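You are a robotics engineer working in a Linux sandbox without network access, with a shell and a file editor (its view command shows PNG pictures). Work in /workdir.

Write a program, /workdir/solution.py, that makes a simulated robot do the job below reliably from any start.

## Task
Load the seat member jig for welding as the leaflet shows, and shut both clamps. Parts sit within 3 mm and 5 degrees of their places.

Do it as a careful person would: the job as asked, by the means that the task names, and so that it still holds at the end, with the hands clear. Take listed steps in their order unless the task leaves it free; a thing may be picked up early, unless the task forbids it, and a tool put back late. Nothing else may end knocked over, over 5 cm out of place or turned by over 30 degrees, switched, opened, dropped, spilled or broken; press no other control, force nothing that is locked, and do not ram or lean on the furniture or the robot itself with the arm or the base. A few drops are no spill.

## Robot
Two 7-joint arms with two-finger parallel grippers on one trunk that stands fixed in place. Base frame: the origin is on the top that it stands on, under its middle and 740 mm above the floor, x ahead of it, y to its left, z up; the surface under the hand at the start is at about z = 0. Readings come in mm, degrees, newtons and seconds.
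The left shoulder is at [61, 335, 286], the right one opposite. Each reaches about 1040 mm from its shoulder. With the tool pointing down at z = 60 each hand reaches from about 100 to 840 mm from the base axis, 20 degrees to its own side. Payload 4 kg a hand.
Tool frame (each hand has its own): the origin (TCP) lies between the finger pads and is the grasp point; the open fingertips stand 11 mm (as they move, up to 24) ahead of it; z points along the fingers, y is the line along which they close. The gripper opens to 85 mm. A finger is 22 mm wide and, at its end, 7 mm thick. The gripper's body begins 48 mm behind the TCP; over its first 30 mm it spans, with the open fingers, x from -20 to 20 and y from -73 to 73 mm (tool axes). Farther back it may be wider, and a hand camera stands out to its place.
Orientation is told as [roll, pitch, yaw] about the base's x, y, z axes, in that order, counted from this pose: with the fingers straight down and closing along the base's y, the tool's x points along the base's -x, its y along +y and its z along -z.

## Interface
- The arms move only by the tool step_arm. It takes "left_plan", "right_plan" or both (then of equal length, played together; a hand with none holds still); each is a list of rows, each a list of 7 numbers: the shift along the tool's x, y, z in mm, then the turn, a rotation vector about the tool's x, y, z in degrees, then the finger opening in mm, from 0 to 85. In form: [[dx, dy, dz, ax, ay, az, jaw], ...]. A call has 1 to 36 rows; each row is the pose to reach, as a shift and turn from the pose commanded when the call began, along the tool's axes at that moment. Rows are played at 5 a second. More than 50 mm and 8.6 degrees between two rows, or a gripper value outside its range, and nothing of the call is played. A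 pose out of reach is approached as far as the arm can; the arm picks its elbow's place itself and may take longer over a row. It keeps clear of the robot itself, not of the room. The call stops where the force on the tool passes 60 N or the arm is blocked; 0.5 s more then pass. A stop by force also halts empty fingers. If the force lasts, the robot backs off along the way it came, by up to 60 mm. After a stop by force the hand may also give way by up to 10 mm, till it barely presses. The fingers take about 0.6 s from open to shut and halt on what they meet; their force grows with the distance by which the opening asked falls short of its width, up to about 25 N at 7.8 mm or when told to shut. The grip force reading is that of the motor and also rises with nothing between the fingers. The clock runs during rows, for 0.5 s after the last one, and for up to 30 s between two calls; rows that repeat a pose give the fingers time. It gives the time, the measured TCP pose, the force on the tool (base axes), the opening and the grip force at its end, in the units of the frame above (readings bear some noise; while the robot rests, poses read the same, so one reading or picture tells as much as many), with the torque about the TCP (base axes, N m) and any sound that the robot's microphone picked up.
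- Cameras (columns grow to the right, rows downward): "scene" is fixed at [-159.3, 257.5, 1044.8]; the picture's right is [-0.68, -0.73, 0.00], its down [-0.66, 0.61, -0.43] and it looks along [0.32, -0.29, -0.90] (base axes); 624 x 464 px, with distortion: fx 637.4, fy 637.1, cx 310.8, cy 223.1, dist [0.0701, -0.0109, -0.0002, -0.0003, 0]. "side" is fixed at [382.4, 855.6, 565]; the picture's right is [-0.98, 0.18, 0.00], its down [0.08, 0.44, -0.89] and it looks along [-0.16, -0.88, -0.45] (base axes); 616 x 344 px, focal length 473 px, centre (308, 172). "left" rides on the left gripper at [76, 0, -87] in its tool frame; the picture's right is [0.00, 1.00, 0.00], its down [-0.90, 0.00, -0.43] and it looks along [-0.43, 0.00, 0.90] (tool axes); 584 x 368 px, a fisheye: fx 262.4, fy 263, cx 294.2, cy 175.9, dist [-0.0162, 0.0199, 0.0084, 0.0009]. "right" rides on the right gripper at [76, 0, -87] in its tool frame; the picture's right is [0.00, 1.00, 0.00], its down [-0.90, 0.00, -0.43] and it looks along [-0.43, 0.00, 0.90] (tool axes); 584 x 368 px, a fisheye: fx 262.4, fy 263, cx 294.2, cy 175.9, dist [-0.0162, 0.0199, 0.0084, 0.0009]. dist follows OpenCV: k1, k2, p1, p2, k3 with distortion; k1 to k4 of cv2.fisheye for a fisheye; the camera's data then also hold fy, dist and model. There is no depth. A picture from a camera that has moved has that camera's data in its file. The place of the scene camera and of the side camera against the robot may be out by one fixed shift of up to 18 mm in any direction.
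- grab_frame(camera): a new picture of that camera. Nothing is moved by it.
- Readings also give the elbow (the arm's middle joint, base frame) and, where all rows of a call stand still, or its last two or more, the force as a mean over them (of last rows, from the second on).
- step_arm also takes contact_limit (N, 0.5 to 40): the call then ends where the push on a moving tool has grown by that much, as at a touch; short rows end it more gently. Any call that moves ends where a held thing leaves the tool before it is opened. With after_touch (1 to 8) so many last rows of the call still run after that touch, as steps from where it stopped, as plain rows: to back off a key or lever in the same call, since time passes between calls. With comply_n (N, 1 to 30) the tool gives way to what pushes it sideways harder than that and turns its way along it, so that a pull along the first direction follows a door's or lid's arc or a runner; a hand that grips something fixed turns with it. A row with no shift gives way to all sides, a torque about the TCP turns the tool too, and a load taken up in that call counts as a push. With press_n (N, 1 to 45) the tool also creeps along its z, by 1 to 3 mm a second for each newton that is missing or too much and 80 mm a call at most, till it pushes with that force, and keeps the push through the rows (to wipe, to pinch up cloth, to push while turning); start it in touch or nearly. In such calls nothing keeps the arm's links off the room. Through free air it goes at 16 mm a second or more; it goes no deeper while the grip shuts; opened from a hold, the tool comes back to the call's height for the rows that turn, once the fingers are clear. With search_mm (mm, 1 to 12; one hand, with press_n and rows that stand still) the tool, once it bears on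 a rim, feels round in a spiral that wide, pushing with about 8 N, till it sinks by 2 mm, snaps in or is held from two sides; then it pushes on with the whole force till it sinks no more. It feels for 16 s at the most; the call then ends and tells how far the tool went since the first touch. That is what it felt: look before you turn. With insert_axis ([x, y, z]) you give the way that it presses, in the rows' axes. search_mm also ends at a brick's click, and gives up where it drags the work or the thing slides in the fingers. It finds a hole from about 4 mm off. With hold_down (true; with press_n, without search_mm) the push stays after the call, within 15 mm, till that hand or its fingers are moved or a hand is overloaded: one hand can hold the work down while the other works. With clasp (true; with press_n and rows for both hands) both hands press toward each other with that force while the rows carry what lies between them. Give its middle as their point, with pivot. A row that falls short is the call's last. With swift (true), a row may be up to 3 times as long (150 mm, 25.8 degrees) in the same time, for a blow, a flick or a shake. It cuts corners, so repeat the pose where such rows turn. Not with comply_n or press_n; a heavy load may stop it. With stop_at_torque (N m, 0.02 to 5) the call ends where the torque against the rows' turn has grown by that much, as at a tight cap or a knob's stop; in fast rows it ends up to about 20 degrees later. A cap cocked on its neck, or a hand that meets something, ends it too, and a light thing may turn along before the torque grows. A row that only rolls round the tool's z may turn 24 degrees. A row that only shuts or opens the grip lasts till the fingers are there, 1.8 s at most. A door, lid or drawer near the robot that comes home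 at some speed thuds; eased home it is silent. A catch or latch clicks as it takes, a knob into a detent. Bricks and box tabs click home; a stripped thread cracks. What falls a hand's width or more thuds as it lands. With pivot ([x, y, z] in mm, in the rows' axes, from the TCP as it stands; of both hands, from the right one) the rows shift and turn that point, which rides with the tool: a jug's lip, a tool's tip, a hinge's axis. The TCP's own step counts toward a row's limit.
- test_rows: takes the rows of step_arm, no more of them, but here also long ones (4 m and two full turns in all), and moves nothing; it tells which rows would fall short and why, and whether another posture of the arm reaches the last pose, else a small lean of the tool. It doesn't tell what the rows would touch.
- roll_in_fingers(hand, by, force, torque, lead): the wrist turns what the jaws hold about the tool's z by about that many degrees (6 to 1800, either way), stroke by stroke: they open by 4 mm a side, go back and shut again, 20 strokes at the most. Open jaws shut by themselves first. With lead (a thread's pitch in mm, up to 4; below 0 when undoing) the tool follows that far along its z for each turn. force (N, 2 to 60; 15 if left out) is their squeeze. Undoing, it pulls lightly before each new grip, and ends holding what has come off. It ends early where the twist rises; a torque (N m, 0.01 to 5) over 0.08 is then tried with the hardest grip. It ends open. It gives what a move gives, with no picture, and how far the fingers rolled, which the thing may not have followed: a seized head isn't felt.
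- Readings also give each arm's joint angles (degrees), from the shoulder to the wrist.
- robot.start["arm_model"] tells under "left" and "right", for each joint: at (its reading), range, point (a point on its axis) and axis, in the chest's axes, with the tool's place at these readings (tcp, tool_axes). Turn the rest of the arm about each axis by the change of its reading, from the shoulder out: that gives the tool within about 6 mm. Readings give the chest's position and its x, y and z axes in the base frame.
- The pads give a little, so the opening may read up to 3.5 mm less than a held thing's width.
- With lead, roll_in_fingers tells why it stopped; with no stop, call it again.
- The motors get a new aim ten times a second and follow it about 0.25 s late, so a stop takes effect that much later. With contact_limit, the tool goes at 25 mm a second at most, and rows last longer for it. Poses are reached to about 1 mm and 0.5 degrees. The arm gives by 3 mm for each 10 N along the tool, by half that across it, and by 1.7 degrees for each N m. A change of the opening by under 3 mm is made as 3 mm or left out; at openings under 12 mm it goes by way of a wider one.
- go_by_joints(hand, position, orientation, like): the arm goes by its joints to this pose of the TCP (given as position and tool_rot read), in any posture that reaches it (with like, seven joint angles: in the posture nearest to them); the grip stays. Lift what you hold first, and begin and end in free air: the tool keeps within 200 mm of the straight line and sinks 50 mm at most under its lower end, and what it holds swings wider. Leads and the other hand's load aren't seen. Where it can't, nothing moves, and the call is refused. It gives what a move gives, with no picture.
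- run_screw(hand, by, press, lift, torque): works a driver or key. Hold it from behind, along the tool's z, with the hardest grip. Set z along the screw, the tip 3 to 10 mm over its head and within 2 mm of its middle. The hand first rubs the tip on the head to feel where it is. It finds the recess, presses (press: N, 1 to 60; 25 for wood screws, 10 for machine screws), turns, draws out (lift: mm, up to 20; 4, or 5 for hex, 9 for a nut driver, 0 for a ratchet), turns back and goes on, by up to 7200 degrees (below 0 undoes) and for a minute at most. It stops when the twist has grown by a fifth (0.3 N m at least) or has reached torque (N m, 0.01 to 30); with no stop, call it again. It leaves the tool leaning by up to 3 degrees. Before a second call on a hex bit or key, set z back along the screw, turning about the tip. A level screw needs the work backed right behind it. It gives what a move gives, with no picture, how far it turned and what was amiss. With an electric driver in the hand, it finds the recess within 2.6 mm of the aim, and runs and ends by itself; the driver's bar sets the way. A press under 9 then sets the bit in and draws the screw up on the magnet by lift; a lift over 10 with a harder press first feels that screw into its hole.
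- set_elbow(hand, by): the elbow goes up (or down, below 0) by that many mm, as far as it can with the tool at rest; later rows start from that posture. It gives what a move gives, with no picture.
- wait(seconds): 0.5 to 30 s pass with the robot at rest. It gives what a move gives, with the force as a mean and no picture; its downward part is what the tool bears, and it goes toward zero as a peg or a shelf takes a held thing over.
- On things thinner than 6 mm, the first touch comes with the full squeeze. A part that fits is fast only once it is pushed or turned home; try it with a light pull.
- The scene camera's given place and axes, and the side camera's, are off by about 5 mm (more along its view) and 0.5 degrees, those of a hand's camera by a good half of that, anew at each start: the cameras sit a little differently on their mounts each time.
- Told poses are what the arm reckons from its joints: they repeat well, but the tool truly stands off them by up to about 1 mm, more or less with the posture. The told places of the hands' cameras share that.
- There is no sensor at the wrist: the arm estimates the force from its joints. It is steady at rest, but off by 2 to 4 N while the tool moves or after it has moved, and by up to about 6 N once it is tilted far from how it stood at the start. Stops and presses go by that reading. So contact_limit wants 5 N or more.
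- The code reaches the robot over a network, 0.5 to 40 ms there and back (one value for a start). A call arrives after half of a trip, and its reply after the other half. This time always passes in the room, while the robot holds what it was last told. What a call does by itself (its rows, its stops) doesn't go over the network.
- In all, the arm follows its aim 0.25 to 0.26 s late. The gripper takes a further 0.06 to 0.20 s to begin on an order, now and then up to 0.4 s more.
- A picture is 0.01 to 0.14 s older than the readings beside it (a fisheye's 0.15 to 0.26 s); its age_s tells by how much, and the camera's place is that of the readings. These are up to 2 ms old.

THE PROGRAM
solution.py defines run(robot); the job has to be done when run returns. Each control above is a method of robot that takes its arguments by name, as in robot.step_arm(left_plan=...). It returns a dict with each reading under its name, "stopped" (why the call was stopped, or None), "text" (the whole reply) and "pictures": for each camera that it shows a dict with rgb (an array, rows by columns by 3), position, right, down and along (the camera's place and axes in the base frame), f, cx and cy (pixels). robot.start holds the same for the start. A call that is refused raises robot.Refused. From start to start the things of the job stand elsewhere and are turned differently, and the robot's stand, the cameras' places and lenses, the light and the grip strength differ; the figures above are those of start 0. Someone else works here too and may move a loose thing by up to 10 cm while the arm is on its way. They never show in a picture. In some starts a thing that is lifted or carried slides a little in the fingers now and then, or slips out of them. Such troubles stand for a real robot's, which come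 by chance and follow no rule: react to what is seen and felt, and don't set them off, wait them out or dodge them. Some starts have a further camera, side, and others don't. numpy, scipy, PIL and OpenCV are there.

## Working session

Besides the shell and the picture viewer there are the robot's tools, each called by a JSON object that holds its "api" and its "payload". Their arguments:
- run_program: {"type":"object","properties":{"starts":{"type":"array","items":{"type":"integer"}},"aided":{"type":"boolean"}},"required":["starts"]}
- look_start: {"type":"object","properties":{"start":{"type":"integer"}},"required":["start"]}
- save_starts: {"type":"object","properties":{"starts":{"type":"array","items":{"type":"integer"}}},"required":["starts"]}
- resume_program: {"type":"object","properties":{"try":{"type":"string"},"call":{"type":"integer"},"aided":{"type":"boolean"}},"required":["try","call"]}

Start 0 reads:
t: 0.0
left_position: [462.4, 402.6, 318.2]
left_tool_rot: [0.0, 0.0, -0.1]
left_ft_force: [0.0, 0.0, 0.0]
left_wrist_torque: [0.0, 0.0, 0.0]
left_gripper_width: 85.2
left_grasp_force: 0.2
left_joint angles: [13.2, 14.7, 31.0, 89.1, -7.7, 78.4, -161.4]
left_elbow: [169.2, 311.0, 692.0]
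right_position: [375.8, -32.5, 379.6]
right_tool_rot: [0.0, -0.1, 0.0]
right_ft_force: [0.0, 0.0, 0.0]
right_wrist_torque: [0.0, 0.0, 0.0]
right_gripper_width: 85.2
right_grasp_force: 0.1
right_joint angles: [44.2, 16.4, 1.4, 73.7, -0.4, 89.8, 137.2]
right_elbow: [148.8, -250.9, 690.1]
chest position: [0.0, -0.1, 285.5]
chest axes: [[1.0, -0.0002, 0.0], [0.0002, 1.0, 0.0], [0.0, 0.0, 1.0]]
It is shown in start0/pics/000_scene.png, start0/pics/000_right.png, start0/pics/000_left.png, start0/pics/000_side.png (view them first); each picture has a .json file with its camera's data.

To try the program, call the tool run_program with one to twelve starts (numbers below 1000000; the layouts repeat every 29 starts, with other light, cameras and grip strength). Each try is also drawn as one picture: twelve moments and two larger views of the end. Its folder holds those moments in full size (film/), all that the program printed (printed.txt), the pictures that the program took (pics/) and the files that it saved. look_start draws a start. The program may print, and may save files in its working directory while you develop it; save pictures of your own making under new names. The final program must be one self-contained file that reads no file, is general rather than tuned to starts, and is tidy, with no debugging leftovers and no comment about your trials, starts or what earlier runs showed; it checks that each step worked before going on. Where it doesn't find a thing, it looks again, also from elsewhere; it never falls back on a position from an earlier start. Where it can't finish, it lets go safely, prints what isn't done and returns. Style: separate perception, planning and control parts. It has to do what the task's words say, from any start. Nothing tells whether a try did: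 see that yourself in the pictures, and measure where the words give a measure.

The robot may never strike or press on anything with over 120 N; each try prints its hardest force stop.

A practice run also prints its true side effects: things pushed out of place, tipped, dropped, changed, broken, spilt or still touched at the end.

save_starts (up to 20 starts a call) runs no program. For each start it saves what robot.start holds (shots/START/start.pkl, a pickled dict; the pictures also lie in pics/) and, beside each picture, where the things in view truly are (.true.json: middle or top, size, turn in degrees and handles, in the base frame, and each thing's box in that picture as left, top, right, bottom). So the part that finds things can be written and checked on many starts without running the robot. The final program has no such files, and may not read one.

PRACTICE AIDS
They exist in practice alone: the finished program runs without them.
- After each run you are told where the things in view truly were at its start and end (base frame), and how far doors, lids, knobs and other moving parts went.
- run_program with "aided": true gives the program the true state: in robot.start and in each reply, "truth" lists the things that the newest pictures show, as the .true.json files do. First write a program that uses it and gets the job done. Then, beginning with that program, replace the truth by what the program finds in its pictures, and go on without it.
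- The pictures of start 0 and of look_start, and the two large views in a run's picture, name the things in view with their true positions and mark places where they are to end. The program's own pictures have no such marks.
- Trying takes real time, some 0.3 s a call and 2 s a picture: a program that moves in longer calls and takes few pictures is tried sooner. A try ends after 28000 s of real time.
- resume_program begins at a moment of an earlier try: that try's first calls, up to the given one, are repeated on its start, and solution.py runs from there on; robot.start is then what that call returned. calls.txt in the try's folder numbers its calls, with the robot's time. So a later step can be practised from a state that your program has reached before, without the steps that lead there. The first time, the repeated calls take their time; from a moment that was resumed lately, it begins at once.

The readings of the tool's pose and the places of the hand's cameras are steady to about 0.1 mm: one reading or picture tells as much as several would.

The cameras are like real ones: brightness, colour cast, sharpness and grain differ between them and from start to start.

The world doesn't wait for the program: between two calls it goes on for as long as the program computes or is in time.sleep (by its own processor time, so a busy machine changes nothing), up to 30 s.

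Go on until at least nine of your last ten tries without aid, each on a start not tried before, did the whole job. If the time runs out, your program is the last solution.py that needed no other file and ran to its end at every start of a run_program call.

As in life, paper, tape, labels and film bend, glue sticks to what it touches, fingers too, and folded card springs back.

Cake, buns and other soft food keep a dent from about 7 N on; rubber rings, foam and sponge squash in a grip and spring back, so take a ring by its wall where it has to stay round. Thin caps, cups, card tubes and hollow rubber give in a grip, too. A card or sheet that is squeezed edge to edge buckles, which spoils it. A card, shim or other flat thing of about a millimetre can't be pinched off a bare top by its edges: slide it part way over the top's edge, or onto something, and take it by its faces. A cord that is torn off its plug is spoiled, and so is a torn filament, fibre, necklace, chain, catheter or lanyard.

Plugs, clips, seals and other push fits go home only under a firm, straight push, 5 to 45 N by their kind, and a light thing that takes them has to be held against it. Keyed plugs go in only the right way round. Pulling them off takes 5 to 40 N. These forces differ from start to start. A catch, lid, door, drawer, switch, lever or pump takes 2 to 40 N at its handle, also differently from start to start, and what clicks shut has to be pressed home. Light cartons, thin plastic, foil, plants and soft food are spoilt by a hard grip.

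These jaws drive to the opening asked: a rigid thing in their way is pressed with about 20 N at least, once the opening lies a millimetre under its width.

```bash
cd /workdir; ls -laR . | head -50; for f in start0/pics/*.json; do echo $f; cat $f; echo; done; nproc; free -g; python3 -V
```

```text
.:
total 16
drwxr-xr-x  4 agent agent 4096 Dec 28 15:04 .
drwxr-xr-x 22 root  root  4096 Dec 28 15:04 ..
drwxr-xr-x  2 agent agent 4096 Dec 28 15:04 pics
drwxr-xr-x  3 agent agent 4096 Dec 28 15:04 start0

./pics:
total 8
drwxr-xr-x 2 agent agent 4096 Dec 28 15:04 .
drwxr-xr-x 4 agent agent 4096 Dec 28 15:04 ..

./start0:
total 12
drwxr-xr-x 3 agent agent 4096 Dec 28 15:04 .
drwxr-xr-x 4 agent agent 4096 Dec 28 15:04 ..
drwxr-xr-x 2 agent agent 4096 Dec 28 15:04 pics

./start0/pics:
total 1356
drwxr-xr-x 2 agent agent   4096 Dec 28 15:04 .
drwxr-xr-x 3 agent agent   4096 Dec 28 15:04 ..
-rw-r--r-- 1 agent agent    269 Jan  1  1970 000_left.json
-rw-r--r-- 1 agent agent 324105 Jan  1  1970 000_left.png
-rw-r--r-- 1 agent agent    270 Jan  1  1970 000_right.json
-rw-r--r-- 1 agent agent 302401 Jan  1  1970 000_right.png
-rw-r--r-- 1 agent agent    278 Jan  1  1970 000_scene.json
-rw-r--r-- 1 agent agent 402006 Jan  1  1970 000_scene.png
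-rw-r--r-- 1 agent agent    194 Jan  1  1970 000_side.json
-rw-r--r-- 1 agent agent 323759 Jan  1  1970 000_side.png
start0/pics/000_left.json
{"position": [385.8, 403.0, 403.8], "right": [0.0023, 1.0, -0.001], "down": [0.9027, -0.0016, 0.4303], "along": [0.4303, -0.0019, -0.9027], "f": 262.4, "cx": 294.2, "cy": 175.9, "fy": 263.0, "dist": [-0.0162, 0.0199, 0.0084, 0.0009], "model": "fisheye", "age_s": 0.186}
start0/pics/000_right.json
{"position": [299.0, -32.3, 466.4], "right": [0.0021, 1.0, -0.0005], "down": [0.9016, -0.0016, 0.4327], "along": [0.4327, -0.0014, -0.9016], "f": 262.4, "cx": 294.2, "cy": 175.9, "fy": 263.0, "dist": [-0.0162, 0.0199, 0.0084, 0.0009], "model": "fisheye", "age_s": 0.219}
start0/pics/000_scene.json
{"position": [-159.3, 257.5, 1044.8], "right": [-0.6808, -0.7325, 0.0], "down": [-0.6603, 0.6137, -0.4329], "along": [0.3171, -0.2947, -0.9015], "f": 637.4, "cx": 310.8, "cy": 223.1, "fy": 637.1, "dist": [0.0701, -0.0109, -0.0002, -0.0003, 0], "model": "radial", "age_s": 0.045}
start0/pics/000_side.json
{"position": [382.4, 855.6, 565.0], "right": [-0.983, 0.1836, 0.0], "down": [0.0819, 0.4386, -0.8949], "along": [-0.1643, -0.8797, -0.4462], "f": 472.6, "cx": 308.0, "cy": 172.0, "age_s": 0.029}
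2
               total        used        free      shared  buff/cache   available
Mem:               3           0           3           0           0           3
Swap:              0           0           0
Python 3.13.15
```

View /workdir/start0/pics/000_scene.png

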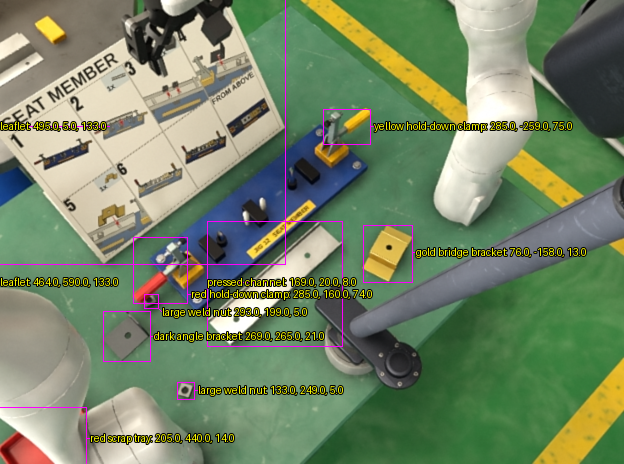

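View /workdir/start0/pics/000_right.png

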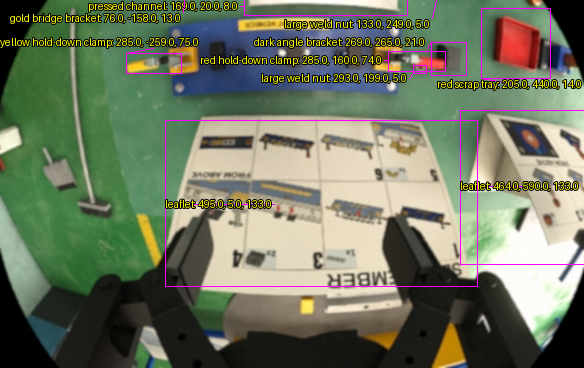

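View /workdir/start0/pics/000_left.png

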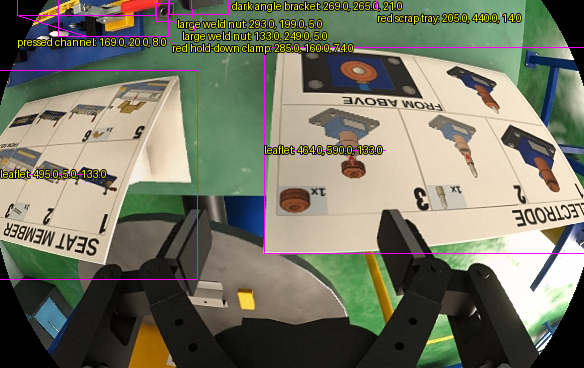

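View /workdir/start0/pics/000_side.png

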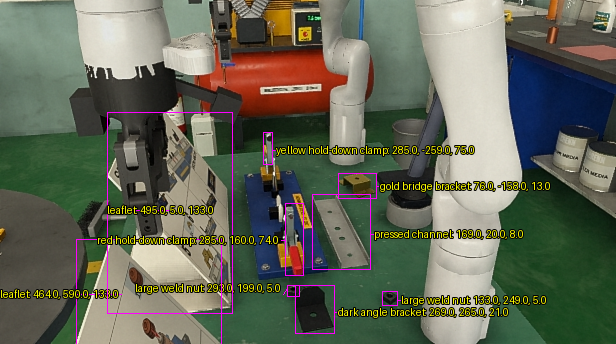

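{"api": "save_starts", "payload": {"starts": [0,1,2,3,4,5,6,7,8,9,10,11,12,13,14]}}

```text
shots/0: start.pkl, pics/000_scene.true.json, pics/000_right.true.json, pics/000_left.true.json, pics/000_side.true.json
shots/1: start.pkl, pics/000_scene.true.json, pics/000_right.true.json, pics/000_left.true.json, pics/000_side.true.json
shots/2: start.pkl, pics/000_scene.true.json, pics/000_right.true.json, pics/000_left.true.json, pics/000_side.true.json
shots/3: start.pkl, pics/000_scene.true.json, pics/000_right.true.json, pics/000_left.true.json, pics/000_side.true.json
shots/4: start.pkl, pics/000_scene.true.json, pics/000_right.true.json, pics/000_left.true.json, pics/000_side.true.json
shots/5: start.pkl, pics/000_scene.true.json, pics/000_right.true.json, pics/000_left.true.json, pics/000_side.true.json
shots/6: start.pkl, pics/000_scene.true.json, pics/000_right.true.json, pics/000_left.true.json, pics/000_side.true.json
shots/7: start.pkl, pics/000_scene.true.json, pics/000_right.true.json, pics/000_left.true.json, pics/000_side.true.json
shots/8: start.pkl, pics/000_scene.true.json, pics/000_right.true.json, pics/000_left.true.json, pics/000_side.true.json
shots/9: start.pkl, pics/000_scene.true.json, pics/000_right.true.json, pics/000_left.true.json, pics/000_side.true.json
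shots/10: start.pkl, pics/000_scene.true.json, pics/000_right.true.json, pics/000_left.true.json, pics/000_side.true.json
shots/11: start.pkl, pics/000_scene.true.json, pics/000_right.true.json, pics/000_left.true.json, pics/000_side.true.json
shots/12: start.pkl, pics/000_scene.true.json, pics/000_right.true.json, pics/000_left.true.json, pics/000_side.true.json
shots/13: start.pkl, pics/000_scene.true.json, pics/000_right.true.json, pics/000_left.true.json, pics/000_side.true.json
shots/14: start.pkl, pics/000_scene.true.json, pics/000_right.true.json, pics/000_left.true.json, pics/000_side.true.json
```

```bash
cd /workdir; ls -R shots | head -40; cat shots/0/pics/*scene*.true.json
```

```text
shots:
0
1
10
11
12
13
14
2
3
4
5
6
7
8
9

shots/0:
pics
start.pkl

shots/0/pics:
000_left.json
000_left.png
000_left.true.json
000_right.json
000_right.png
000_right.true.json
000_scene.json
000_scene.png
000_scene.true.json
000_side.json
000_side.png
000_side.true.json

shots/1:
pics
start.pkl

shots/1/pics:
{"time_s": 0.0, "things": [{"name": "pressed channel", "centre": [169.0, 20.0, 8.0], "size": [260.0, 58.0, 16.0], "yaw": -89.0, "tilt": 0, "foot_top_z": [0.0, 16.0], "box": [207, 221, 342, 346]}, {"name": "dark angle bracket", "centre": [269.0, 265.0, 21.0], "size": [58.0, 51.0, 42.0], "yaw": -87.0, "tilt": 0, "foot_top_z": [0.0, 42.0], "box": [103, 311, 150, 361]}, {"name": "gold bridge bracket", "centre": [76.0, -158.0, 13.0], "size": [96.0, 51.0, 25.0], "yaw": -73.0, "tilt": 0, "foot_top_z": [0.0, 25.0], "box": [363, 225, 412, 282]}, {"name": "large weld nut", "centre": [293.0, 199.0, 5.0], "size": [19.0, 19.0, 10.0], "yaw": 75.0, "tilt": 0, "foot_top_z": [0.0, 10.0], "box": [144, 294, 158, 308]}, {"name": "large weld nut", "centre": [133.0, 249.0, 5.0], "size": [19.0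, 19.0, 10.0], "yaw": 32.0, "tilt": 0, "foot_top_z": [0.0, 10.0], "box": [177, 382, 194, 399]}, {"name": "leaflet", "centre": [464.0, 590.0, 133.0], "size": [420.0, 193.0, 265.0], "yaw": -90.0, "tilt": 0, "foot_top_z": [0.0, 265.0], "box": [-24, 272, -11, 287]}, {"name": "leaflet", "centre": [495.0, 5.0, 133.0], "size": [420.0, 193.0, 265.0], "yaw": -91.0, "tilt": 0, "foot_top_z": [0.0, 265.0], "box": [-14, -10, 285, 264]}, {"name": "red hold-down clamp", "centre": [285.0, 160.0, 74.0], "handles": [[285.0, 190.0, 60.0]], "moves": "turns", "axis": [-1.0, 0.0, 0.0], "pivot": [285.0, 122.0, 66.0], "now": 95.0, "shut_open": [0.0, 95.0], "box": [133, 237, 187, 303]}, {"name": "yellow hold-down clamp", "centre": [285.0, -259.0, 75.0], "handles": [[285.0, -290.0, 60.0]], "moves": "turns", "axis": [1.0, 0.0, 0.0], "pivot": [285.0, -222.0, 66.0], "now": 95.0, "shut_open": [0.0, 95.0], "box": [323, 109, 370, 144]}, {"name": "red scrap tray", "centre": [205.0, 440.0, 14.0], "size": [120.0, 95.0, 28.0], "yaw": -90.0, "tilt": 0, "foot_top_z": [0.0, 28.0], "box": [-2, 407, 86, 470]}]}
```

{"api": "save_starts", "payload": {"starts": [15,16,17,18,19,20,21,22,23,24,25,26,27,28]}}

```text
shots/15: start.pkl, pics/000_scene.true.json, pics/000_right.true.json, pics/000_left.true.json, pics/000_side.true.json
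shots/16: start.pkl, pics/000_scene.true.json, pics/000_right.true.json, pics/000_left.true.json, pics/000_side.true.json
shots/17: start.pkl, pics/000_scene.true.json, pics/000_right.true.json, pics/000_left.true.json, pics/000_side.true.json
shots/18: start.pkl, pics/000_scene.true.json, pics/000_right.true.json, pics/000_left.true.json, pics/000_side.true.json
shots/19: start.pkl, pics/000_scene.true.json, pics/000_right.true.json, pics/000_left.true.json, pics/000_side.true.json
shots/20: start.pkl, pics/000_scene.true.json, pics/000_right.true.json, pics/000_left.true.json, pics/000_side.true.json
shots/21: start.pkl, pics/000_scene.true.json, pics/000_right.true.json, pics/000_left.true.json, pics/000_side.true.json
shots/22: start.pkl, pics/000_scene.true.json, pics/000_right.true.json, pics/000_left.true.json, pics/000_side.true.json
shots/23: start.pkl, pics/000_scene.true.json, pics/000_right.true.json, pics/000_left.true.json, pics/000_side.true.json
shots/24: start.pkl, pics/000_scene.true.json, pics/000_right.true.json, pics/000_left.true.json, pics/000_side.true.json
shots/25: start.pkl, pics/000_scene.true.json, pics/000_right.true.json, pics/000_left.true.json, pics/000_side.true.json
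shots/26: start.pkl, pics/000_scene.true.json, pics/000_right.true.json, pics/000_left.true.json, pics/000_side.true.json
shots/27: start.pkl, pics/000_scene.true.json, pics/000_right.true.json, pics/000_left.true.json, pics/000_side.true.json
shots/28: start.pkl, pics/000_scene.true.json, pics/000_right.true.json, pics/000_left.true.json, pics/000_side.true.json
```

```bash
cd /workdir; cat > summ.py <<'E'
import json,glob,pickle,sys
for s in range(29):
    th={}
    for f in sorted(glob.glob(f'shots/{s}/pics/*.true.json')):
        for t in json.load(open(f))['things']:
            th[(t['name'],tuple(t.get('centre',[])))]=t
    st=pickle.load(open(f'shots/{s}/start.pkl','rb'))
    print('==',s,list(st['pictures']),st['left_position'],st['right_position'],st['chest position'], st['pictures']['scene']['position'])
    for k in sorted(th):
        t=th[k]
        print('   ',t['name'],[int(x) for x in t['centre']],t.get('size'),t.get('yaw'),t.get('tilt') or '',t.get('pivot',''),t.get('axis',''),t.get('now',''))
E
python3 summ.py | head -130
```

```text
== 0 ['scene', 'right', 'left', 'side'] [462.4, 402.6, 318.2] [375.8, -32.5, 379.6] [0.0, -0.1, 285.5] [-159.3  257.5 1044.8]
    dark angle bracket [269, 265, 21] [58.0, 51.0, 42.0] -87.0    
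    gold bridge bracket [76, -158, 13] [96.0, 51.0, 25.0] -73.0    
    large weld nut [133, 249, 5] [19.0, 19.0, 10.0] 32.0    
    large weld nut [293, 199, 5] [19.0, 19.0, 10.0] 75.0    
    leaflet [464, 590, 133] [420.0, 193.0, 265.0] -90.0    
    leaflet [495, 5, 133] [420.0, 193.0, 265.0] -91.0    
    pressed channel [169, 20, 8] [260.0, 58.0, 16.0] -89.0    
    red hold-down clamp [285, 160, 74] None None  [285.0, 122.0, 66.0] [-1.0, 0.0, 0.0] 95.0
    red scrap tray [205, 440, 14] [120.0, 95.0, 28.0] -90.0    
    yellow hold-down clamp [285, -259, 75] None None  [285.0, -222.0, 66.0] [1.0, 0.0, 0.0] 95.0
== 1 ['scene', 'right', 'left', 'side'] [432.0, 454.4, 354.8] [374.4, 37.2, 322.0] [-0.0, -0.1, 285.9] [ 746.3   32.9 1037.4]
    copper crown [194, -110, 11] [38.0, 38.0, 22.0] 45.0    
    dark angle bracket [270, 93, 21] [58.0, 51.0, 42.0] 174.0    
    gold bridge bracket [697, 468, 13] [96.0, 51.0, 25.0] 46.0    
    large weld nut [320, 181, 5] [19.0, 19.0, 10.0] -169.0    
    large weld nut [415, 9, 5] [19.0, 19.0, 10.0] 65.0    
    leaflet [348, 621, 133] [420.0, 193.0, 265.0] 47.0    
    pressed channel [490, 244, 8] [260.0, 58.0, 16.0] 60.0    
    red hold-down clamp [287, 265, 74] None None  [313.0, 292.0, 66.0] [0.71, -0.71, 0.0] 95.0
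    red scrap tray [145, 11, 14] [120.0, 95.0, 28.0] 45.0    
    yellow hold-down clamp [583, 561, 75] None None  [557.0, 535.0, 66.0] [-0.71, 0.71, 0.0] 95.0
== 2 ['scene', 'right', 'left', 'side'] [427.9, 480.5, 375.2] [376.1, 15.9, 277.3] [0.0, -0.1, 285.7] [791.8 207.9 997.8]
    burnt pin [100, -196, 35] [18.0, 18.0, 60.0] 45.0    
    copper crown [194, -110, 11] [38.0, 38.0, 22.0] 45.0    
    dark angle bracket [290, 172, 21] [58.0, 51.0, 42.0] 141.0    
    gold bridge bracket [671, 604, 13] [96.0, 51.0, 25.0] -159.0    
    large weld nut [393, 161, 5] [19.0, 19.0, 10.0] -34.0    
    large weld nut [424, 210, 5] [19.0, 19.0, 10.0] -6.0    
    leaflet [320, 582, 133] [420.0, 193.0, 265.0] 49.0    
    pressed channel [572, 322, 8] [260.0, 58.0, 16.0] 63.0    
    red hold-down clamp [287, 265, 74] None None  [313.0, 292.0, 66.0] [0.71, -0.71, 0.0] 95.0
    red scrap tray [145, 11, 14] [120.0, 95.0, 28.0] 45.0    
    yellow hold-down clamp [583, 561, 75] None None  [557.0, 535.0, 66.0] [-0.71, 0.71, 0.0] 95.0
== 3 ['scene', 'right', 'left', 'side'] [374.4, 555.2, 350.1] [376.1, 7.2, 348.0] [-0.0, -0.0, 285.9] [760.3 134.3 999.4]
    copper crown [194, -110, 11] [38.0, 38.0, 22.0] 45.0    
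    dark angle bracket [402, 167, 21] [58.0, 51.0, 42.0] 19.0    
    gold bridge bracket [728, 538, 13] [96.0, 51.0, 25.0] -68.0    
    large weld nut [223, 273, 5] [19.0, 19.0, 10.0] -45.0    
    large weld nut [276, 84, 5] [19.0, 19.0, 10.0] -119.0    
    leaflet [350, 602, 133] [420.0, 193.0, 265.0] 40.0    
    pressed channel [562, 280, 8] [260.0, 58.0, 16.0] 34.0    
    red hold-down clamp [287, 265, 74] None None  [313.0, 292.0, 66.0] [0.71, -0.71, 0.0] 95.0
    red scrap tray [145, 11, 14] [120.0, 95.0, 28.0] 45.0    
    yellow hold-down clamp [583, 561, 75] None None  [557.0, 535.0, 66.0] [-0.71, 0.71, 0.0] 95.0
== 4 ['scene', 'right', 'left', 'side'] [447.0, 106.6, 308.8] [345.8, -302.6, 380.5] [0.0, 0.1, 285.8] [-96.3 -37.7 997.7]
    dark angle bracket [102, 56, 21] [58.0, 51.0, 42.0] -62.0    
    gold bridge bracket [262, -394, 13] [96.0, 51.0, 25.0] 121.0    
    large weld nut [140, 134, 5] [19.0, 19.0, 10.0] 93.0    
    large weld nut [161, 202, 5] [19.0, 19.0, 10.0] 134.0    
    leaflet [479, -141, 133] [420.0, 193.0, 265.0] -92.0    
    pressed channel [86, -150, 8] [260.0, 58.0, 16.0] 11.0    
    red hold-down clamp [285, 110, 74] None None  [285.0, 72.0, 66.0] [-1.0, 0.0, 0.0] 95.0
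    yellow hold-down clamp [285, -309, 75] None None  [285.0, -272.0, 66.0] [1.0, 0.0, 0.0] 95.0
== 5 ['scene', 'right', 'left', 'side'] [431.0, 617.0, 322.7] [375.4, 25.6, 250.6] [0.2, -0.1, 285.8] [769.2 234.3 993.1]
    burnt pin [100, -196, 35] [18.0, 18.0, 60.0] 45.0    
    copper crown [194, -110, 11] [38.0, 38.0, 22.0] 45.0    
    dark angle bracket [285, 91, 21] [58.0, 51.0, 42.0] -85.0    
    gold bridge bracket [713, 518, 13] [96.0, 51.0, 25.0] -90.0    
    large weld nut [361, 191, 5] [19.0, 19.0, 10.0] -75.0    
    large weld nut [424, 201, 5] [19.0, 19.0, 10.0] 157.0    
    leaflet [337, 615, 133] [420.0, 193.0, 265.0] 44.0    
    pressed channel [601, 324, 8] [260.0, 58.0, 16.0] 40.0    
    red hold-down clamp [287, 265, 74] None None  [313.0, 292.0, 66.0] [0.71, -0.71, 0.0] 95.0
    red scrap tray [145, 11, 14] [120.0, 95.0, 28.0] 45.0    
    yellow hold-down clamp [583, 561, 75] None None  [557.0, 535.0, 66.0] [-0.71, 0.71, 0.0] 95.0
== 6 ['scene', 'right', 'left', 'side'] [395.9, 457.2, 320.5] [375.0, 27.9, 283.2] [-0.1, -0.1, 285.9] [ 694.5   75.3 1053.2]
    burnt pin [100, -196, 35] [18.0, 18.0, 60.0] 45.0    
    copper crown [194, -110, 11] [38.0, 38.0, 22.0] 45.0    
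    dark angle bracket [131, 160, 21] [58.0, 51.0, 42.0] 134.0    
    gold bridge bracket [688, 415, 13] [96.0, 51.0, 25.0] -82.0    
    large weld nut [421, 20, 5] [19.0, 19.0, 10.0] -71.0    
    large weld nut [444, 88, 5] [19.0, 19.0, 10.0] 132.0    
    leaflet [326, 614, 133] [420.0, 193.0, 265.0] 45.0    
    pressed channel [506, 295, 8] [260.0, 58.0, 16.0] 46.0    
    red hold-down clamp [287, 265, 74] None None  [313.0, 292.0, 66.0] [0.71, -0.71, 0.0] 95.0
    red scrap tray [145, 11, 14] [120.0, 95.0, 28.0] 45.0    
    yellow hold-down clamp [583, 561, 75] None None  [557.0, 535.0, 66.0] [-0.71, 0.71, 0.0] 95.0
== 7 ['scene', 'right', 'left', 'side'] [393.7, 439.1, 367.9] [376.7, -4.1, 341.7] [0.0, 0.1, 285.9] [ 838.4  357.4 1017.4]
    copper crown [194, -110, 11] [38.0, 38.0, 22.0] 45.0    
    dark angle bracket [323, 172, 21] [58.0, 51.0, 42.0] -74.0    
    gold bridge bracket [758, 388, 13] [96.0, 51.0, 25.0] -84.0    
    large weld nut [389, 27, 5] [19.0, 19.0, 10.0] 77.0    
    large weld nut [504, 124, 5] [19.0, 19.0, 10.0] -41.0    
    leaflet [354, 646, 133] [420.0, 193.0, 265.0] 44.0    
    pressed channel [551, 299, 8] [260.0, 58.0, 16.0] 34.0    
    red hold-down clamp [287, 265, 74] None None  [313.0, 292.0, 66.0] [0.71, -0.71, 0.0] 95.0
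    red scrap tray [145, 11, 14] [120.0, 95.0, 28.0] 45.0    
    yellow hold-down clamp [583, 561, 75] None None  [557.0, 535.0, 66.0] [-0.71, 0.71, 0.0] 95.0
== 8 ['scene', 'right', 'left', 'side'] [417.6, 348.5, 326.6] [376.4, -5.0, 318.9] [0.0, 0.2, 285.9] [ -32.8  238.4 1029.3]
    dark angle bracket [211, 332, 21] [58.0, 51.0, 42.0] 25.0    
    gold bridge bracket [189, -281, 13] [96.0, 51.0, 25.0] 43.0    
    large weld nut [86, 226, 5] [19.0, 19.0, 10.0] -111.0    
    large weld nut [336, 235, 5] [19.0, 19.0, 10.0] 93.0    
    leaflet [464, 640, 133] [420.0, 193.0, 265.0] -90.0    
    leaflet [487, -81, 133] [420.0, 193.0, 265.0] -92.0    
    pressed channel [116, -57, 8] [260.0, 58.0, 16.0] -102.0    
    red hold-down clamp [285, 210, 74] None None  [285.0, 172.0, 66.0] [-1.0, 0.0, 0.0] 95.0
    red scrap tray [205, 490, 14] [120.0, 95.0, 28.0] -90.0    
    yellow hold-down clamp [285, -209, 75] None None  [285.0, -172.0, 66.0] [1.0, 0.0, 0.0] 95.0
== 9 ['scene', 'right', 'left', 'side'] [405.0, 490.0, 319.6] [370.9, 61.8, 303.0] [-0.0, -0.1, 285.7] [ 780.8  148.5 1004.3]
    copper crown [194, -110, 11] [38.0, 38.0, 22.0] 45.0    
    dark angle bracket [322, 150, 21] [58.0, 51.0, 42.0] 104.0    
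    gold bridge bracket [673, 568, 13] [96.0, 51.0, 25.0] 167.0    
    large weld nut [290, 28, 5] [19.0, 19.0, 10.0] -27.0    
    large weld nut [467, 199, 5] [19.0, 19.0, 10.0] 178.0    
    leaflet [314, 560, 133] [420.0, 193.0, 265.0] 41.0    
    pressed channel [604, 348, 8] [260.0, 58.0, 16.0] -146.0    
    red hold-down clamp [287, 265, 74] None None  [313.0, 292.0, 66.0] [0.71, -0.71, 0.0] 95.0
    red scrap tray [145, 11, 14] [120.0, 95.0, 28.0] 45.0    
    yellow hold-down clamp [583, 561, 75] None None  [557.0, 535.0, 66.0] [-0.71, 0.71, 0.0] 95.0
== 10 ['scene', 'right', 'left', 'side'] [396.0, 431.1, 374.6] [376.9, 0.2, 282.4] [-0.0, 0.3, 285.9] [-139.    99.1 1063.4]
    dark angle bracket [188, 368, 21] [58.0, 51.0, 42.0] -83.0    
    gold bridge bracket [133, -239, 13] [96.0, 51.0, 25.0] -87.0    
    large weld nut [216, 301, 5] [19.0, 19.0, 10.0] -130.0    
    large weld nut [377, 299, 5] [19.0, 19.0, 10.0] 161.0    
    leaflet [464, 640, 133] [420.0, 193.0, 265.0] -90.0    
    leaflet [490, -48, 133] [420.0, 193.0, 265.0] -89.0    
    pressed channel [121, 21, 8] [260.0, 58.0, 16.0] -97.0    
    red hold-down clamp [285, 210, 74] None None  [285.0, 172.0, 66.0] [-1.0, 0.0, 0.0] 95.0
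    red scrap tray [205, 490, 14] [120.0, 95.0, 28.0] -90.0    
    yellow hold-down clamp [285, -209, 75] None None  [285.0, -172.0, 66.0] [1.0, 0.0, 0.0] 95.0
== 11 ['scene', 'right', 'left', 'side'] [367.2, 456.1, 334.6] [376.3, 7.2, 355.7] [-0.1, 0.0, 285.7] [611.2 -74.7 951.7]
    copper crown [194, -110, 11] [38.0, 38.0, 22.0] 45.0    
    dark angle bracket [671, 266, 21] [58.0, 51.0, 42.0] -68.0    
    gold bridge bracket [679, 451, 13] [96.0, 51.0, 25.0] 156.0    
    large weld nut [457, 279, 5] [19.0, 19.0, 10.0] -159.0    
    large weld nut [513, 317, 5] [19.0, 19.0, 10.0] 41.0    
    leaflet [270, 553, 133] [420.0, 193.0, 265.0] 45.0    
    pressed channel [514, 161, 8] [260.0, 58.0, 16.0] 48.0    
```

```bash
cd /workdir; cat > summ2.py <<'E'
import json,glob,pickle,sys
ab={'dark angle bracket':'ang','gold bridge bracket':'gold','large weld nut':'nut','pressed channel':'chan','leaflet':'leaf','red hold-down clamp':'R','yellow hold-down clamp':'Y'}
for s in range(11,29):
    th={}
    for f in sorted(glob.glob(f'shots/{s}/pics/*.true.json')):
        for t in json.load(open(f))['things']:
            th[(t['name'],tuple(t.get('centre',[])))]=t
    st=pickle.load(open(f'shots/{s}/start.pkl','rb'))
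    o=f'{s}: {len(st["pictures"])} '
    for k in sorted(th):
        t=th[k]
        if t['name'] in('red scrap tray','copper crown','burnt pin'):continue
        c=t.get('pivot',t['centre'])
        o+=f"{ab.get(t['name'],t['name'])}({c[0]:.0f},{c[1]:.0f},{t.get('yaw',0):.0f}) "
    print(o)
E
python3 summ2.py; python3 - <<'E'
import pickle,cv2,numpy as np
ims=[]
for s in [1,4,8,11,12,13]:
    st=pickle.load(open(f'shots/{s}/start.pkl','rb'))
    ims.append(cv2.resize(st['pictures']['scene']['rgb'][:,:,::-1],(624,464)))
cv2.imwrite('pics/m.png',np.vstack([np.hstack(ims[:3]),np.hstack(ims[3:])]))
print({k:v for k,v in st.items() if k not in('pictures','text')})
print({k:(v if k!='rgb' else v.shape) for k,v in st['pictures']['left'].items()})
for s in range(0,29,3):
    st=pickle.load(open(f'shots/{s}/start.pkl','rb'))
    print(s,[(k,p['rgb'].shape[:2],p['f'],p.get('model')) for k,p in st['pictures'].items()])
E
```

```text
11: 4 ang(671,266,-68) gold(679,451,156) nut(457,279,-159) nut(513,317,41) leaf(270,553,45) chan(514,161,48) R(313,292,0) Y(557,535,0) 
12: 4 ang(182,272,102) gold(54,-145,96) nut(63,98,137) nut(227,358,-155) leaf(464,640,-90) leaf(468,-84,-92) chan(160,-17,-87) R(285,172,0) Y(285,-172,0) 
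13: 4 ang(168,212,-4) gold(50,-217,71) nut(82,199,-6) nut(392,335,-60) leaf(464,640,-90) leaf(497,-41,-89) chan(151,33,-84) R(285,172,0) white pin(91,716,-90) Y(285,-172,0) 
14: 4 ang(227,182,-44) gold(231,-390,-124) nut(82,122,-90) nut(88,179,76) leaf(481,-77,-93) chan(121,-137,-86) R(285,72,0) Y(285,-272,0) 
15: 4 ang(467,290,-46) gold(697,511,-22) nut(414,153,175) nut(556,276,147) leaf(302,553,47) chan(627,303,-46) R(313,292,0) Y(557,535,0) 
16: 4 ang(325,274,-24) gold(59,-185,-34) nut(149,298,-65) nut(196,249,38) leaf(464,640,-90) leaf(490,99,-89) chan(138,41,-80) R(285,172,0) Y(285,-172,0) 
17: 4 ang(444,217,-49) gold(697,601,-20) nut(300,40,16) nut(547,148,-26) leaf(331,599,47) chan(620,317,28) R(313,292,0) Y(557,535,0) 
18: 4 ang(399,21,-19) gold(767,419,53) nut(244,100,136) nut(273,155,144) leaf(347,611,49) chan(516,299,43) R(313,292,0) Y(556,535,0) 
19: 4 ang(332,280,35) gold(191,-300,152) nut(39,205,21) nut(45,162,51) leaf(464,640,-90) leaf(481,-66,-85) chan(120,-47,-95) R(285,172,0) Y(285,-172,0) 
20: 4 ang(417,111,-49) gold(645,508,-88) nut(184,212,-66) nut(280,96,-44) leaf(369,642,43) chan(543,273,14) R(313,292,0) Y(557,535,0) 
21: 4 ang(72,96,91) gold(143,-52,58) nut(180,225,-160) nut(253,139,43) leaf(464,540,-90) leaf(479,-200,-95) chan(79,-223,179) R(285,72,0) Y(285,-272,0) 
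22: 4 ang(526,121,-134) gold(672,579,174) nut(245,59,72) nut(480,226,-88) leaf(300,562,50) chan(648,317,117) R(313,292,0) Y(557,535,0) 
23: 4 ang(283,137,-51) gold(742,473,-12) nut(365,53,-67) nut(418,210,-98) leaf(373,636,48) chan(573,288,-103) R(313,292,0) Y(557,535,0) 
24: 4 ang(76,99,158) gold(192,-393,-114) nut(198,263,-104) nut(336,190,-123) leaf(492,-81,-95) chan(158,-102,-93) R(285,72,0) Y(285,-272,0) 
25: 4 ang(309,174,175) gold(662,599,118) nut(191,244,-117) nut(433,88,-9) leaf(332,607,41) chan(554,206,87) R(313,292,0) Y(556,535,0) 
26: 4 ang(330,90,64) gold(712,537,-52) nut(472,228,123) nut(500,139,147) leaf(319,614,44) chan(603,388,59) R(313,292,0) Y(557,535,0) 
27: 4 ang(687,335,163) gold(700,519,41) nut(277,185,12) nut(312,130,157) leaf(349,614,43) chan(535,200,-172) R(313,292,0) Y(557,535,0) 
28: 4 ang(210,360,-154) gold(36,-151,-92) nut(249,243,-171) nut(305,246,59) leaf(464,640,-90) leaf(482,-44,-93) chan(158,128,-84) R(285,172,0) Y(285,-172,0) 
{'stopped': None, 't': 0.0, 'left_position': [437.4, 612.7, 274.7], 'left_tool_rot': [0.0, -0.1, 0.1], 'left_ft_force': [0.0, 0.0, 0.0], 'left_wrist_torque': [0.0, 0.0, 0.0], 'left_gripper_width': 85.2, 'left_grasp_force': 0.0, 'left_joint angles': [-26.9, 23.8, 15.3, 82.8, -6.4, 74.2, -137.4], 'left_elbow': [210.0, 411.8, 669.8], 'right_position': [376.1, -14.4, 301.9], 'right_tool_rot': [0.0, -0.1, -0.1], 'right_ft_force': [0.0, 0.0, 0.0], 'right_wrist_torque': [0.0, 0.0, 0.0], 'right_gripper_width': 85.2, 'right_grasp_force': 0.0, 'right_joint angles': [43.7, 19.5, -1.6, 83.6, 0.7, 76.9, 134.6], 'right_elbow': [164.9, -236.9, 683.1], 'chest position': [0.2, -0.1, 286.1], 'chest axes': [[1.0, 0.0, 0.0], [0.0, 1.0, 0.0], [0.0, 0.0, 1.0]], 'arm_model': {'left': {'at': [-26.89, 23.78, 15.31, 82.79, -6.35, 74.2, -137.37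], 'range': [[-175.0, 175.0], [-126.0, 126.0], [-175.0, 175.0], [2.0, 145.0], [-175.0, 175.0], [-117.0, 117.0], [-175.0, 175.0]], 'point': [[60.0, 330.0, -128.3], [57.6, 334.8, 0.0], [130.4, 378.8, 192.5], [210.2, 412.4, 384.4], [361.8, 543.7, 327.2], [436.9, 612.6, 298.5], [437.2, 612.7, 131.0]], 'axis': [[0.0, 0.0, -1.0], [-0.4522, 0.8919, 0.0], [0.3597, 0.1824, 0.9151], [-0.6517, 0.751, 0.1065], [0.7076, 0.6525, -0.2711], [-0.6779, 0.7351, 0.0], [0.001, 0.0008, -1.0]], 'slides': [False, False, False, False, False, False, False], 'tcp': [437.3, 612.8, -11.0], 'tool_axes': [[-1.0, -0.001, -0.001], [-0.001, 1.0, 0.0008], [0.001, 0.0008, -1.0]]}, 'right': {'at': [43.72, 19.5, -1.6, 83.6, 0.66, 76.86, 134.56], 'range': [[-175.0, 175.0], [-126.0, 126.0], [-175.0, 175.0], [2.0, 145.0], [-175.0, 175.0], [-117.0, 117.0], [-175.0, 175.0]], 'point': [[60.0, -330.0, -128.3], [63.7, -333.9, 0.0], [118.9, -290.0, 198.3], [165.1, -236.9, 396.7], [303.2, -88.0, 349.6], [375.6, -14.5, 325.6], [375.8, -14.5, 158.1]], 'axis': [[0.0, 0.0, 1.0], [-0.6911, 0.7227, 0.0], [-0.2412, -0.2307, -0.9426], [-0.7099, 0.7042, 0.0093], [-0.6845, -0.693, 0.2265], [-0.7118, 0.7024, -0.0018], [-0.0019, 0.0007, 1.0]], 'slides': [False, False, False, False, False, False, False], 'tcp': [376.1, -14.6, 16.1], 'tool_axes': [[-1.0, 0.0011, -0.0019], [0.0011, 1.0, -0.0007], [0.0019, -0.0007, -1.0]]}}}
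{'position': array([360.9, 612.8, 360.3]), 'right': array([-2.3e-03,  1.0e+00,  6.0e-04]), 'down': array([0.9026, 0.0017, 0.4305]), 'along': array([ 0.4305,  0.0016, -0.9026]), 'f': 262.4, 'cx': 294.2, 'cy': 175.9, 'fy': 263.0, 'dist': array([-0.0162,  0.0199,  0.0084,  0.0009]), 'model': 'fisheye', 'age_s': 0.164, 'rgb': (368, 584, 3)}
0 [('scene', (464, 624), 637.4, 'radial'), ('right', (368, 584), 262.4, 'fisheye'), ('left', (368, 584), 262.4, 'fisheye'), ('side', (344, 616), 472.6, None)]
3 [('scene', (464, 624), 506.7, 'radial'), ('right', (368, 584), 262.4, 'fisheye'), ('left', (368, 584), 262.4, 'fisheye'), ('side', (344, 616), 472.6, None)]
6 [('scene', (464, 624), 514.2, 'radial'), ('right', (368, 584), 262.4, 'fisheye'), ('left', (368, 584), 262.4, 'fisheye'), ('side', (344, 616), 470.0, None)]
9 [('scene', (464, 624), 605.5, 'radial'), ('right', (368, 584), 262.4, 'fisheye'), ('left', (368, 584), 262.4, 'fisheye'), ('side', (344, 616), 472.6, None)]
12 [('scene', (464, 624), 553.8, 'radial'), ('right', (368, 584), 262.4, 'fisheye'), ('left', (368, 584), 262.4, 'fisheye'), ('side', (344, 616), 472.6, None)]
15 [('scene', (464, 624), 502.8, 'radial'), ('right', (368, 584), 262.4, 'fisheye'), ('left', (368, 584), 262.4, 'fisheye'), ('side', (344, 616), 472.6, None)]
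18 [('scene', (464, 624), 596.7, 'radial'), ('right', (368, 584), 262.4, 'fisheye'), ('left', (368, 584), 262.4, 'fisheye'), ('side', (344, 616), 471.4, None)]
21 [('scene', (464, 624), 531.8, 'radial'), ('right', (368, 584), 262.4, 'fisheye'), ('left', (368, 584), 262.4, 'fisheye'), ('side', (344, 616), 472.6, None)]
24 [('scene', (464, 624), 637.4, 'radial'), ('right', (368, 584), 262.4, 'fisheye'), ('left', (368, 584), 262.4, 'fisheye'), ('side', (344, 616), 425.8, None)]
27 [('scene', (464, 624), 477.8, 'radial'), ('right', (368, 584), 262.4, 'fisheye'), ('left', (368, 584), 262.4, 'fisheye'), ('side', (344, 616), 472.6, None)]
```

View /workdir/pics/m.png

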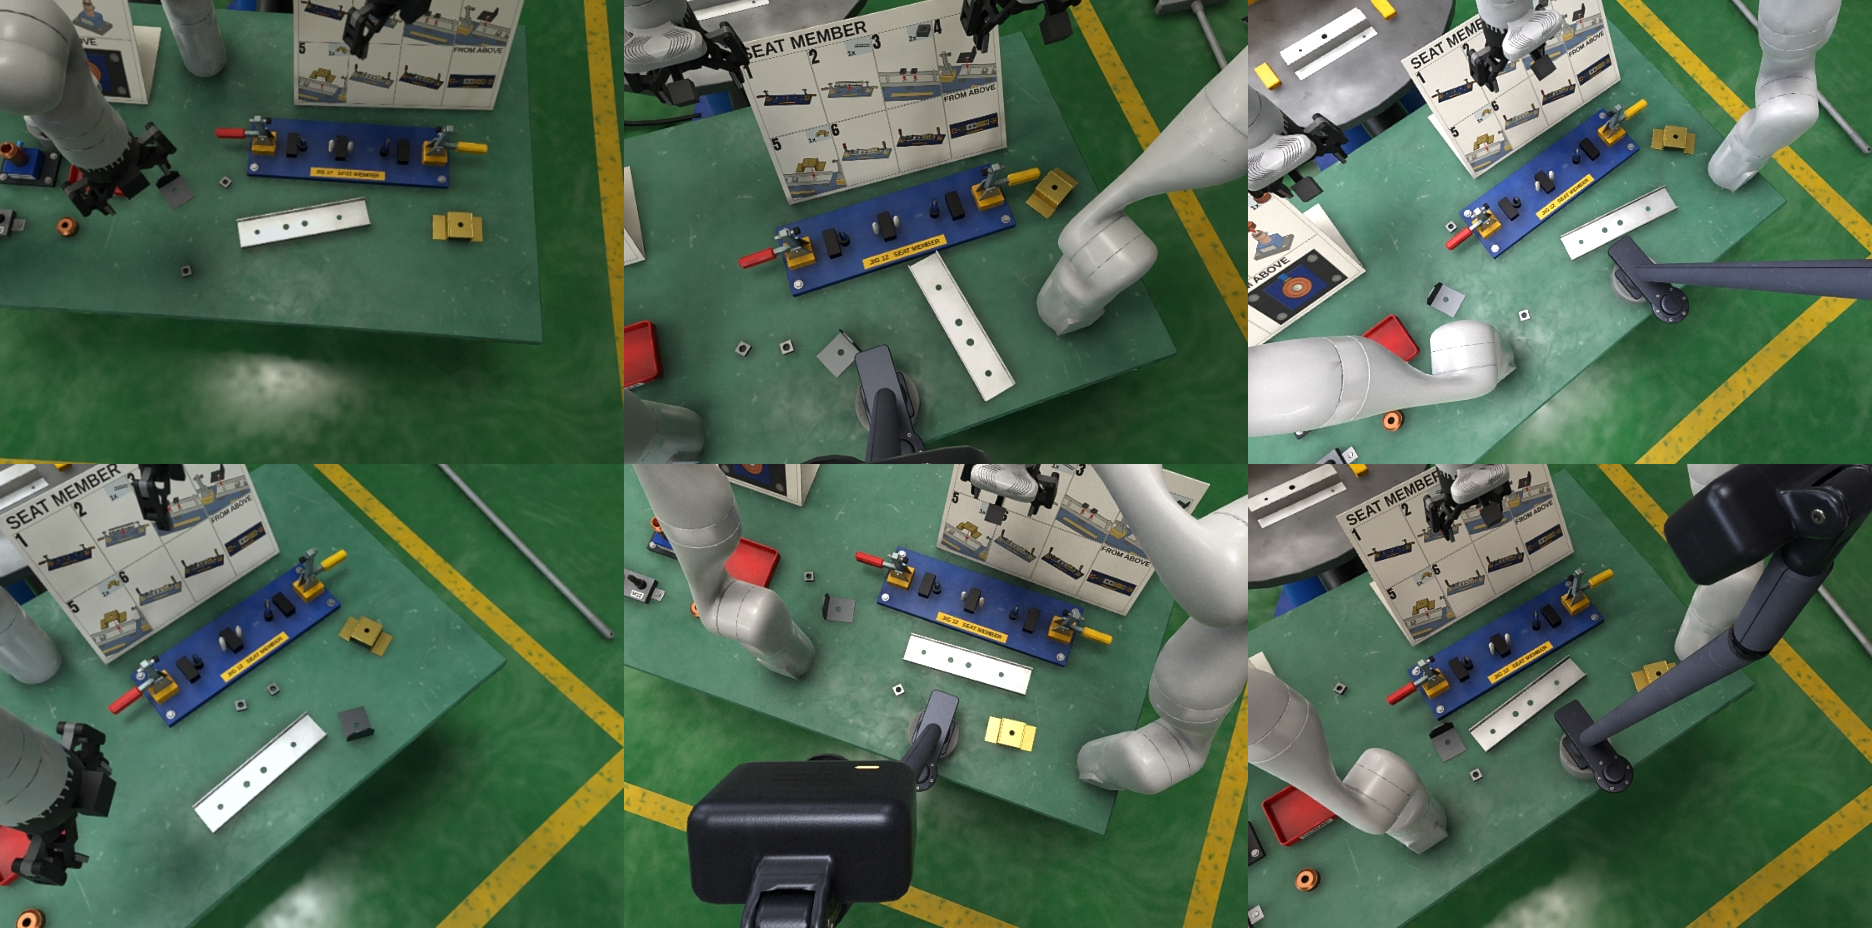

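{"api": "look_start", "payload": {"start": 4}}

```text
t: 0.0
left_position: [447.0, 106.6, 308.8]
left_tool_rot: [-0.1, 0.0, 0.0]
left_ft_force: [0.0, 0.0, 0.0]
left_wrist_torque: [0.0, 0.0, 0.0]
left_gripper_width: 85.1
left_grasp_force: 0.0
left_joint angles: [3.0, 24.4, -41.1, 81.5, 15.9, 80.0, 135.7]
left_elbow: [230.0, 328.1, 671.0]
right_position: [345.8, -302.6, 380.5]
right_tool_rot: [0.0, 0.0, 0.1]
right_ft_force: [0.0, 0.0, 0.0]
right_wrist_torque: [0.0, 0.0, 0.0]
right_gripper_width: 85.1
right_grasp_force: 0.1
right_joint angles: [108.0, -31.5, 61.9, 97.9, 27.7, 97.2, 133.9]
right_elbow: [134.9, -530.7, 648.0]
chest position: [0.0, 0.1, 285.8]
chest axes: [[1.0, 0.0, 0.0], [0.0, 1.0, 0.0], [0.0, 0.0, 1.0]]
pictures: runs/003_start4/pics/000_scene.png, runs/003_start4/pics/000_right.png, runs/003_start4/pics/000_left.png, runs/003_start4/pics/000_side.png
```

```bash
cd /workdir; python3 - <<'E'
import pickle,cv2,numpy as np
ims=[]
for s in [1,4,8,11,12,13]:
    st=pickle.load(open(f'shots/{s}/start.pkl','rb'))
    ims.append(st['pictures']['side']['rgb'][:,:,::-1])
cv2.imwrite('pics/m.png',np.vstack([np.hstack(ims[:3]),np.hstack(ims[3:])]))
print(st['text'])
E
```

```text
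t: 0.0
left_position: [437.4, 612.7, 274.7]
left_tool_rot: [0.0, -0.1, 0.1]
left_ft_force: [0.0, 0.0, 0.0]
left_wrist_torque: [0.0, 0.0, 0.0]
left_gripper_width: 85.2
left_grasp_force: 0.0
left_joint angles: [-26.9, 23.8, 15.3, 82.8, -6.4, 74.2, -137.4]
left_elbow: [210.0, 411.8, 669.8]
right_position: [376.1, -14.4, 301.9]
right_tool_rot: [0.0, -0.1, -0.1]
right_ft_force: [0.0, 0.0, 0.0]
right_wrist_torque: [0.0, 0.0, 0.0]
right_gripper_width: 85.2
right_grasp_force: 0.0
right_joint angles: [43.7, 19.5, -1.6, 83.6, 0.7, 76.9, 134.6]
right_elbow: [164.9, -236.9, 683.1]
chest position: [0.2, -0.1, 286.1]
chest axes: [[1.0, 0.0, 0.0], [0.0, 1.0, 0.0], [0.0, 0.0, 1.0]]
```

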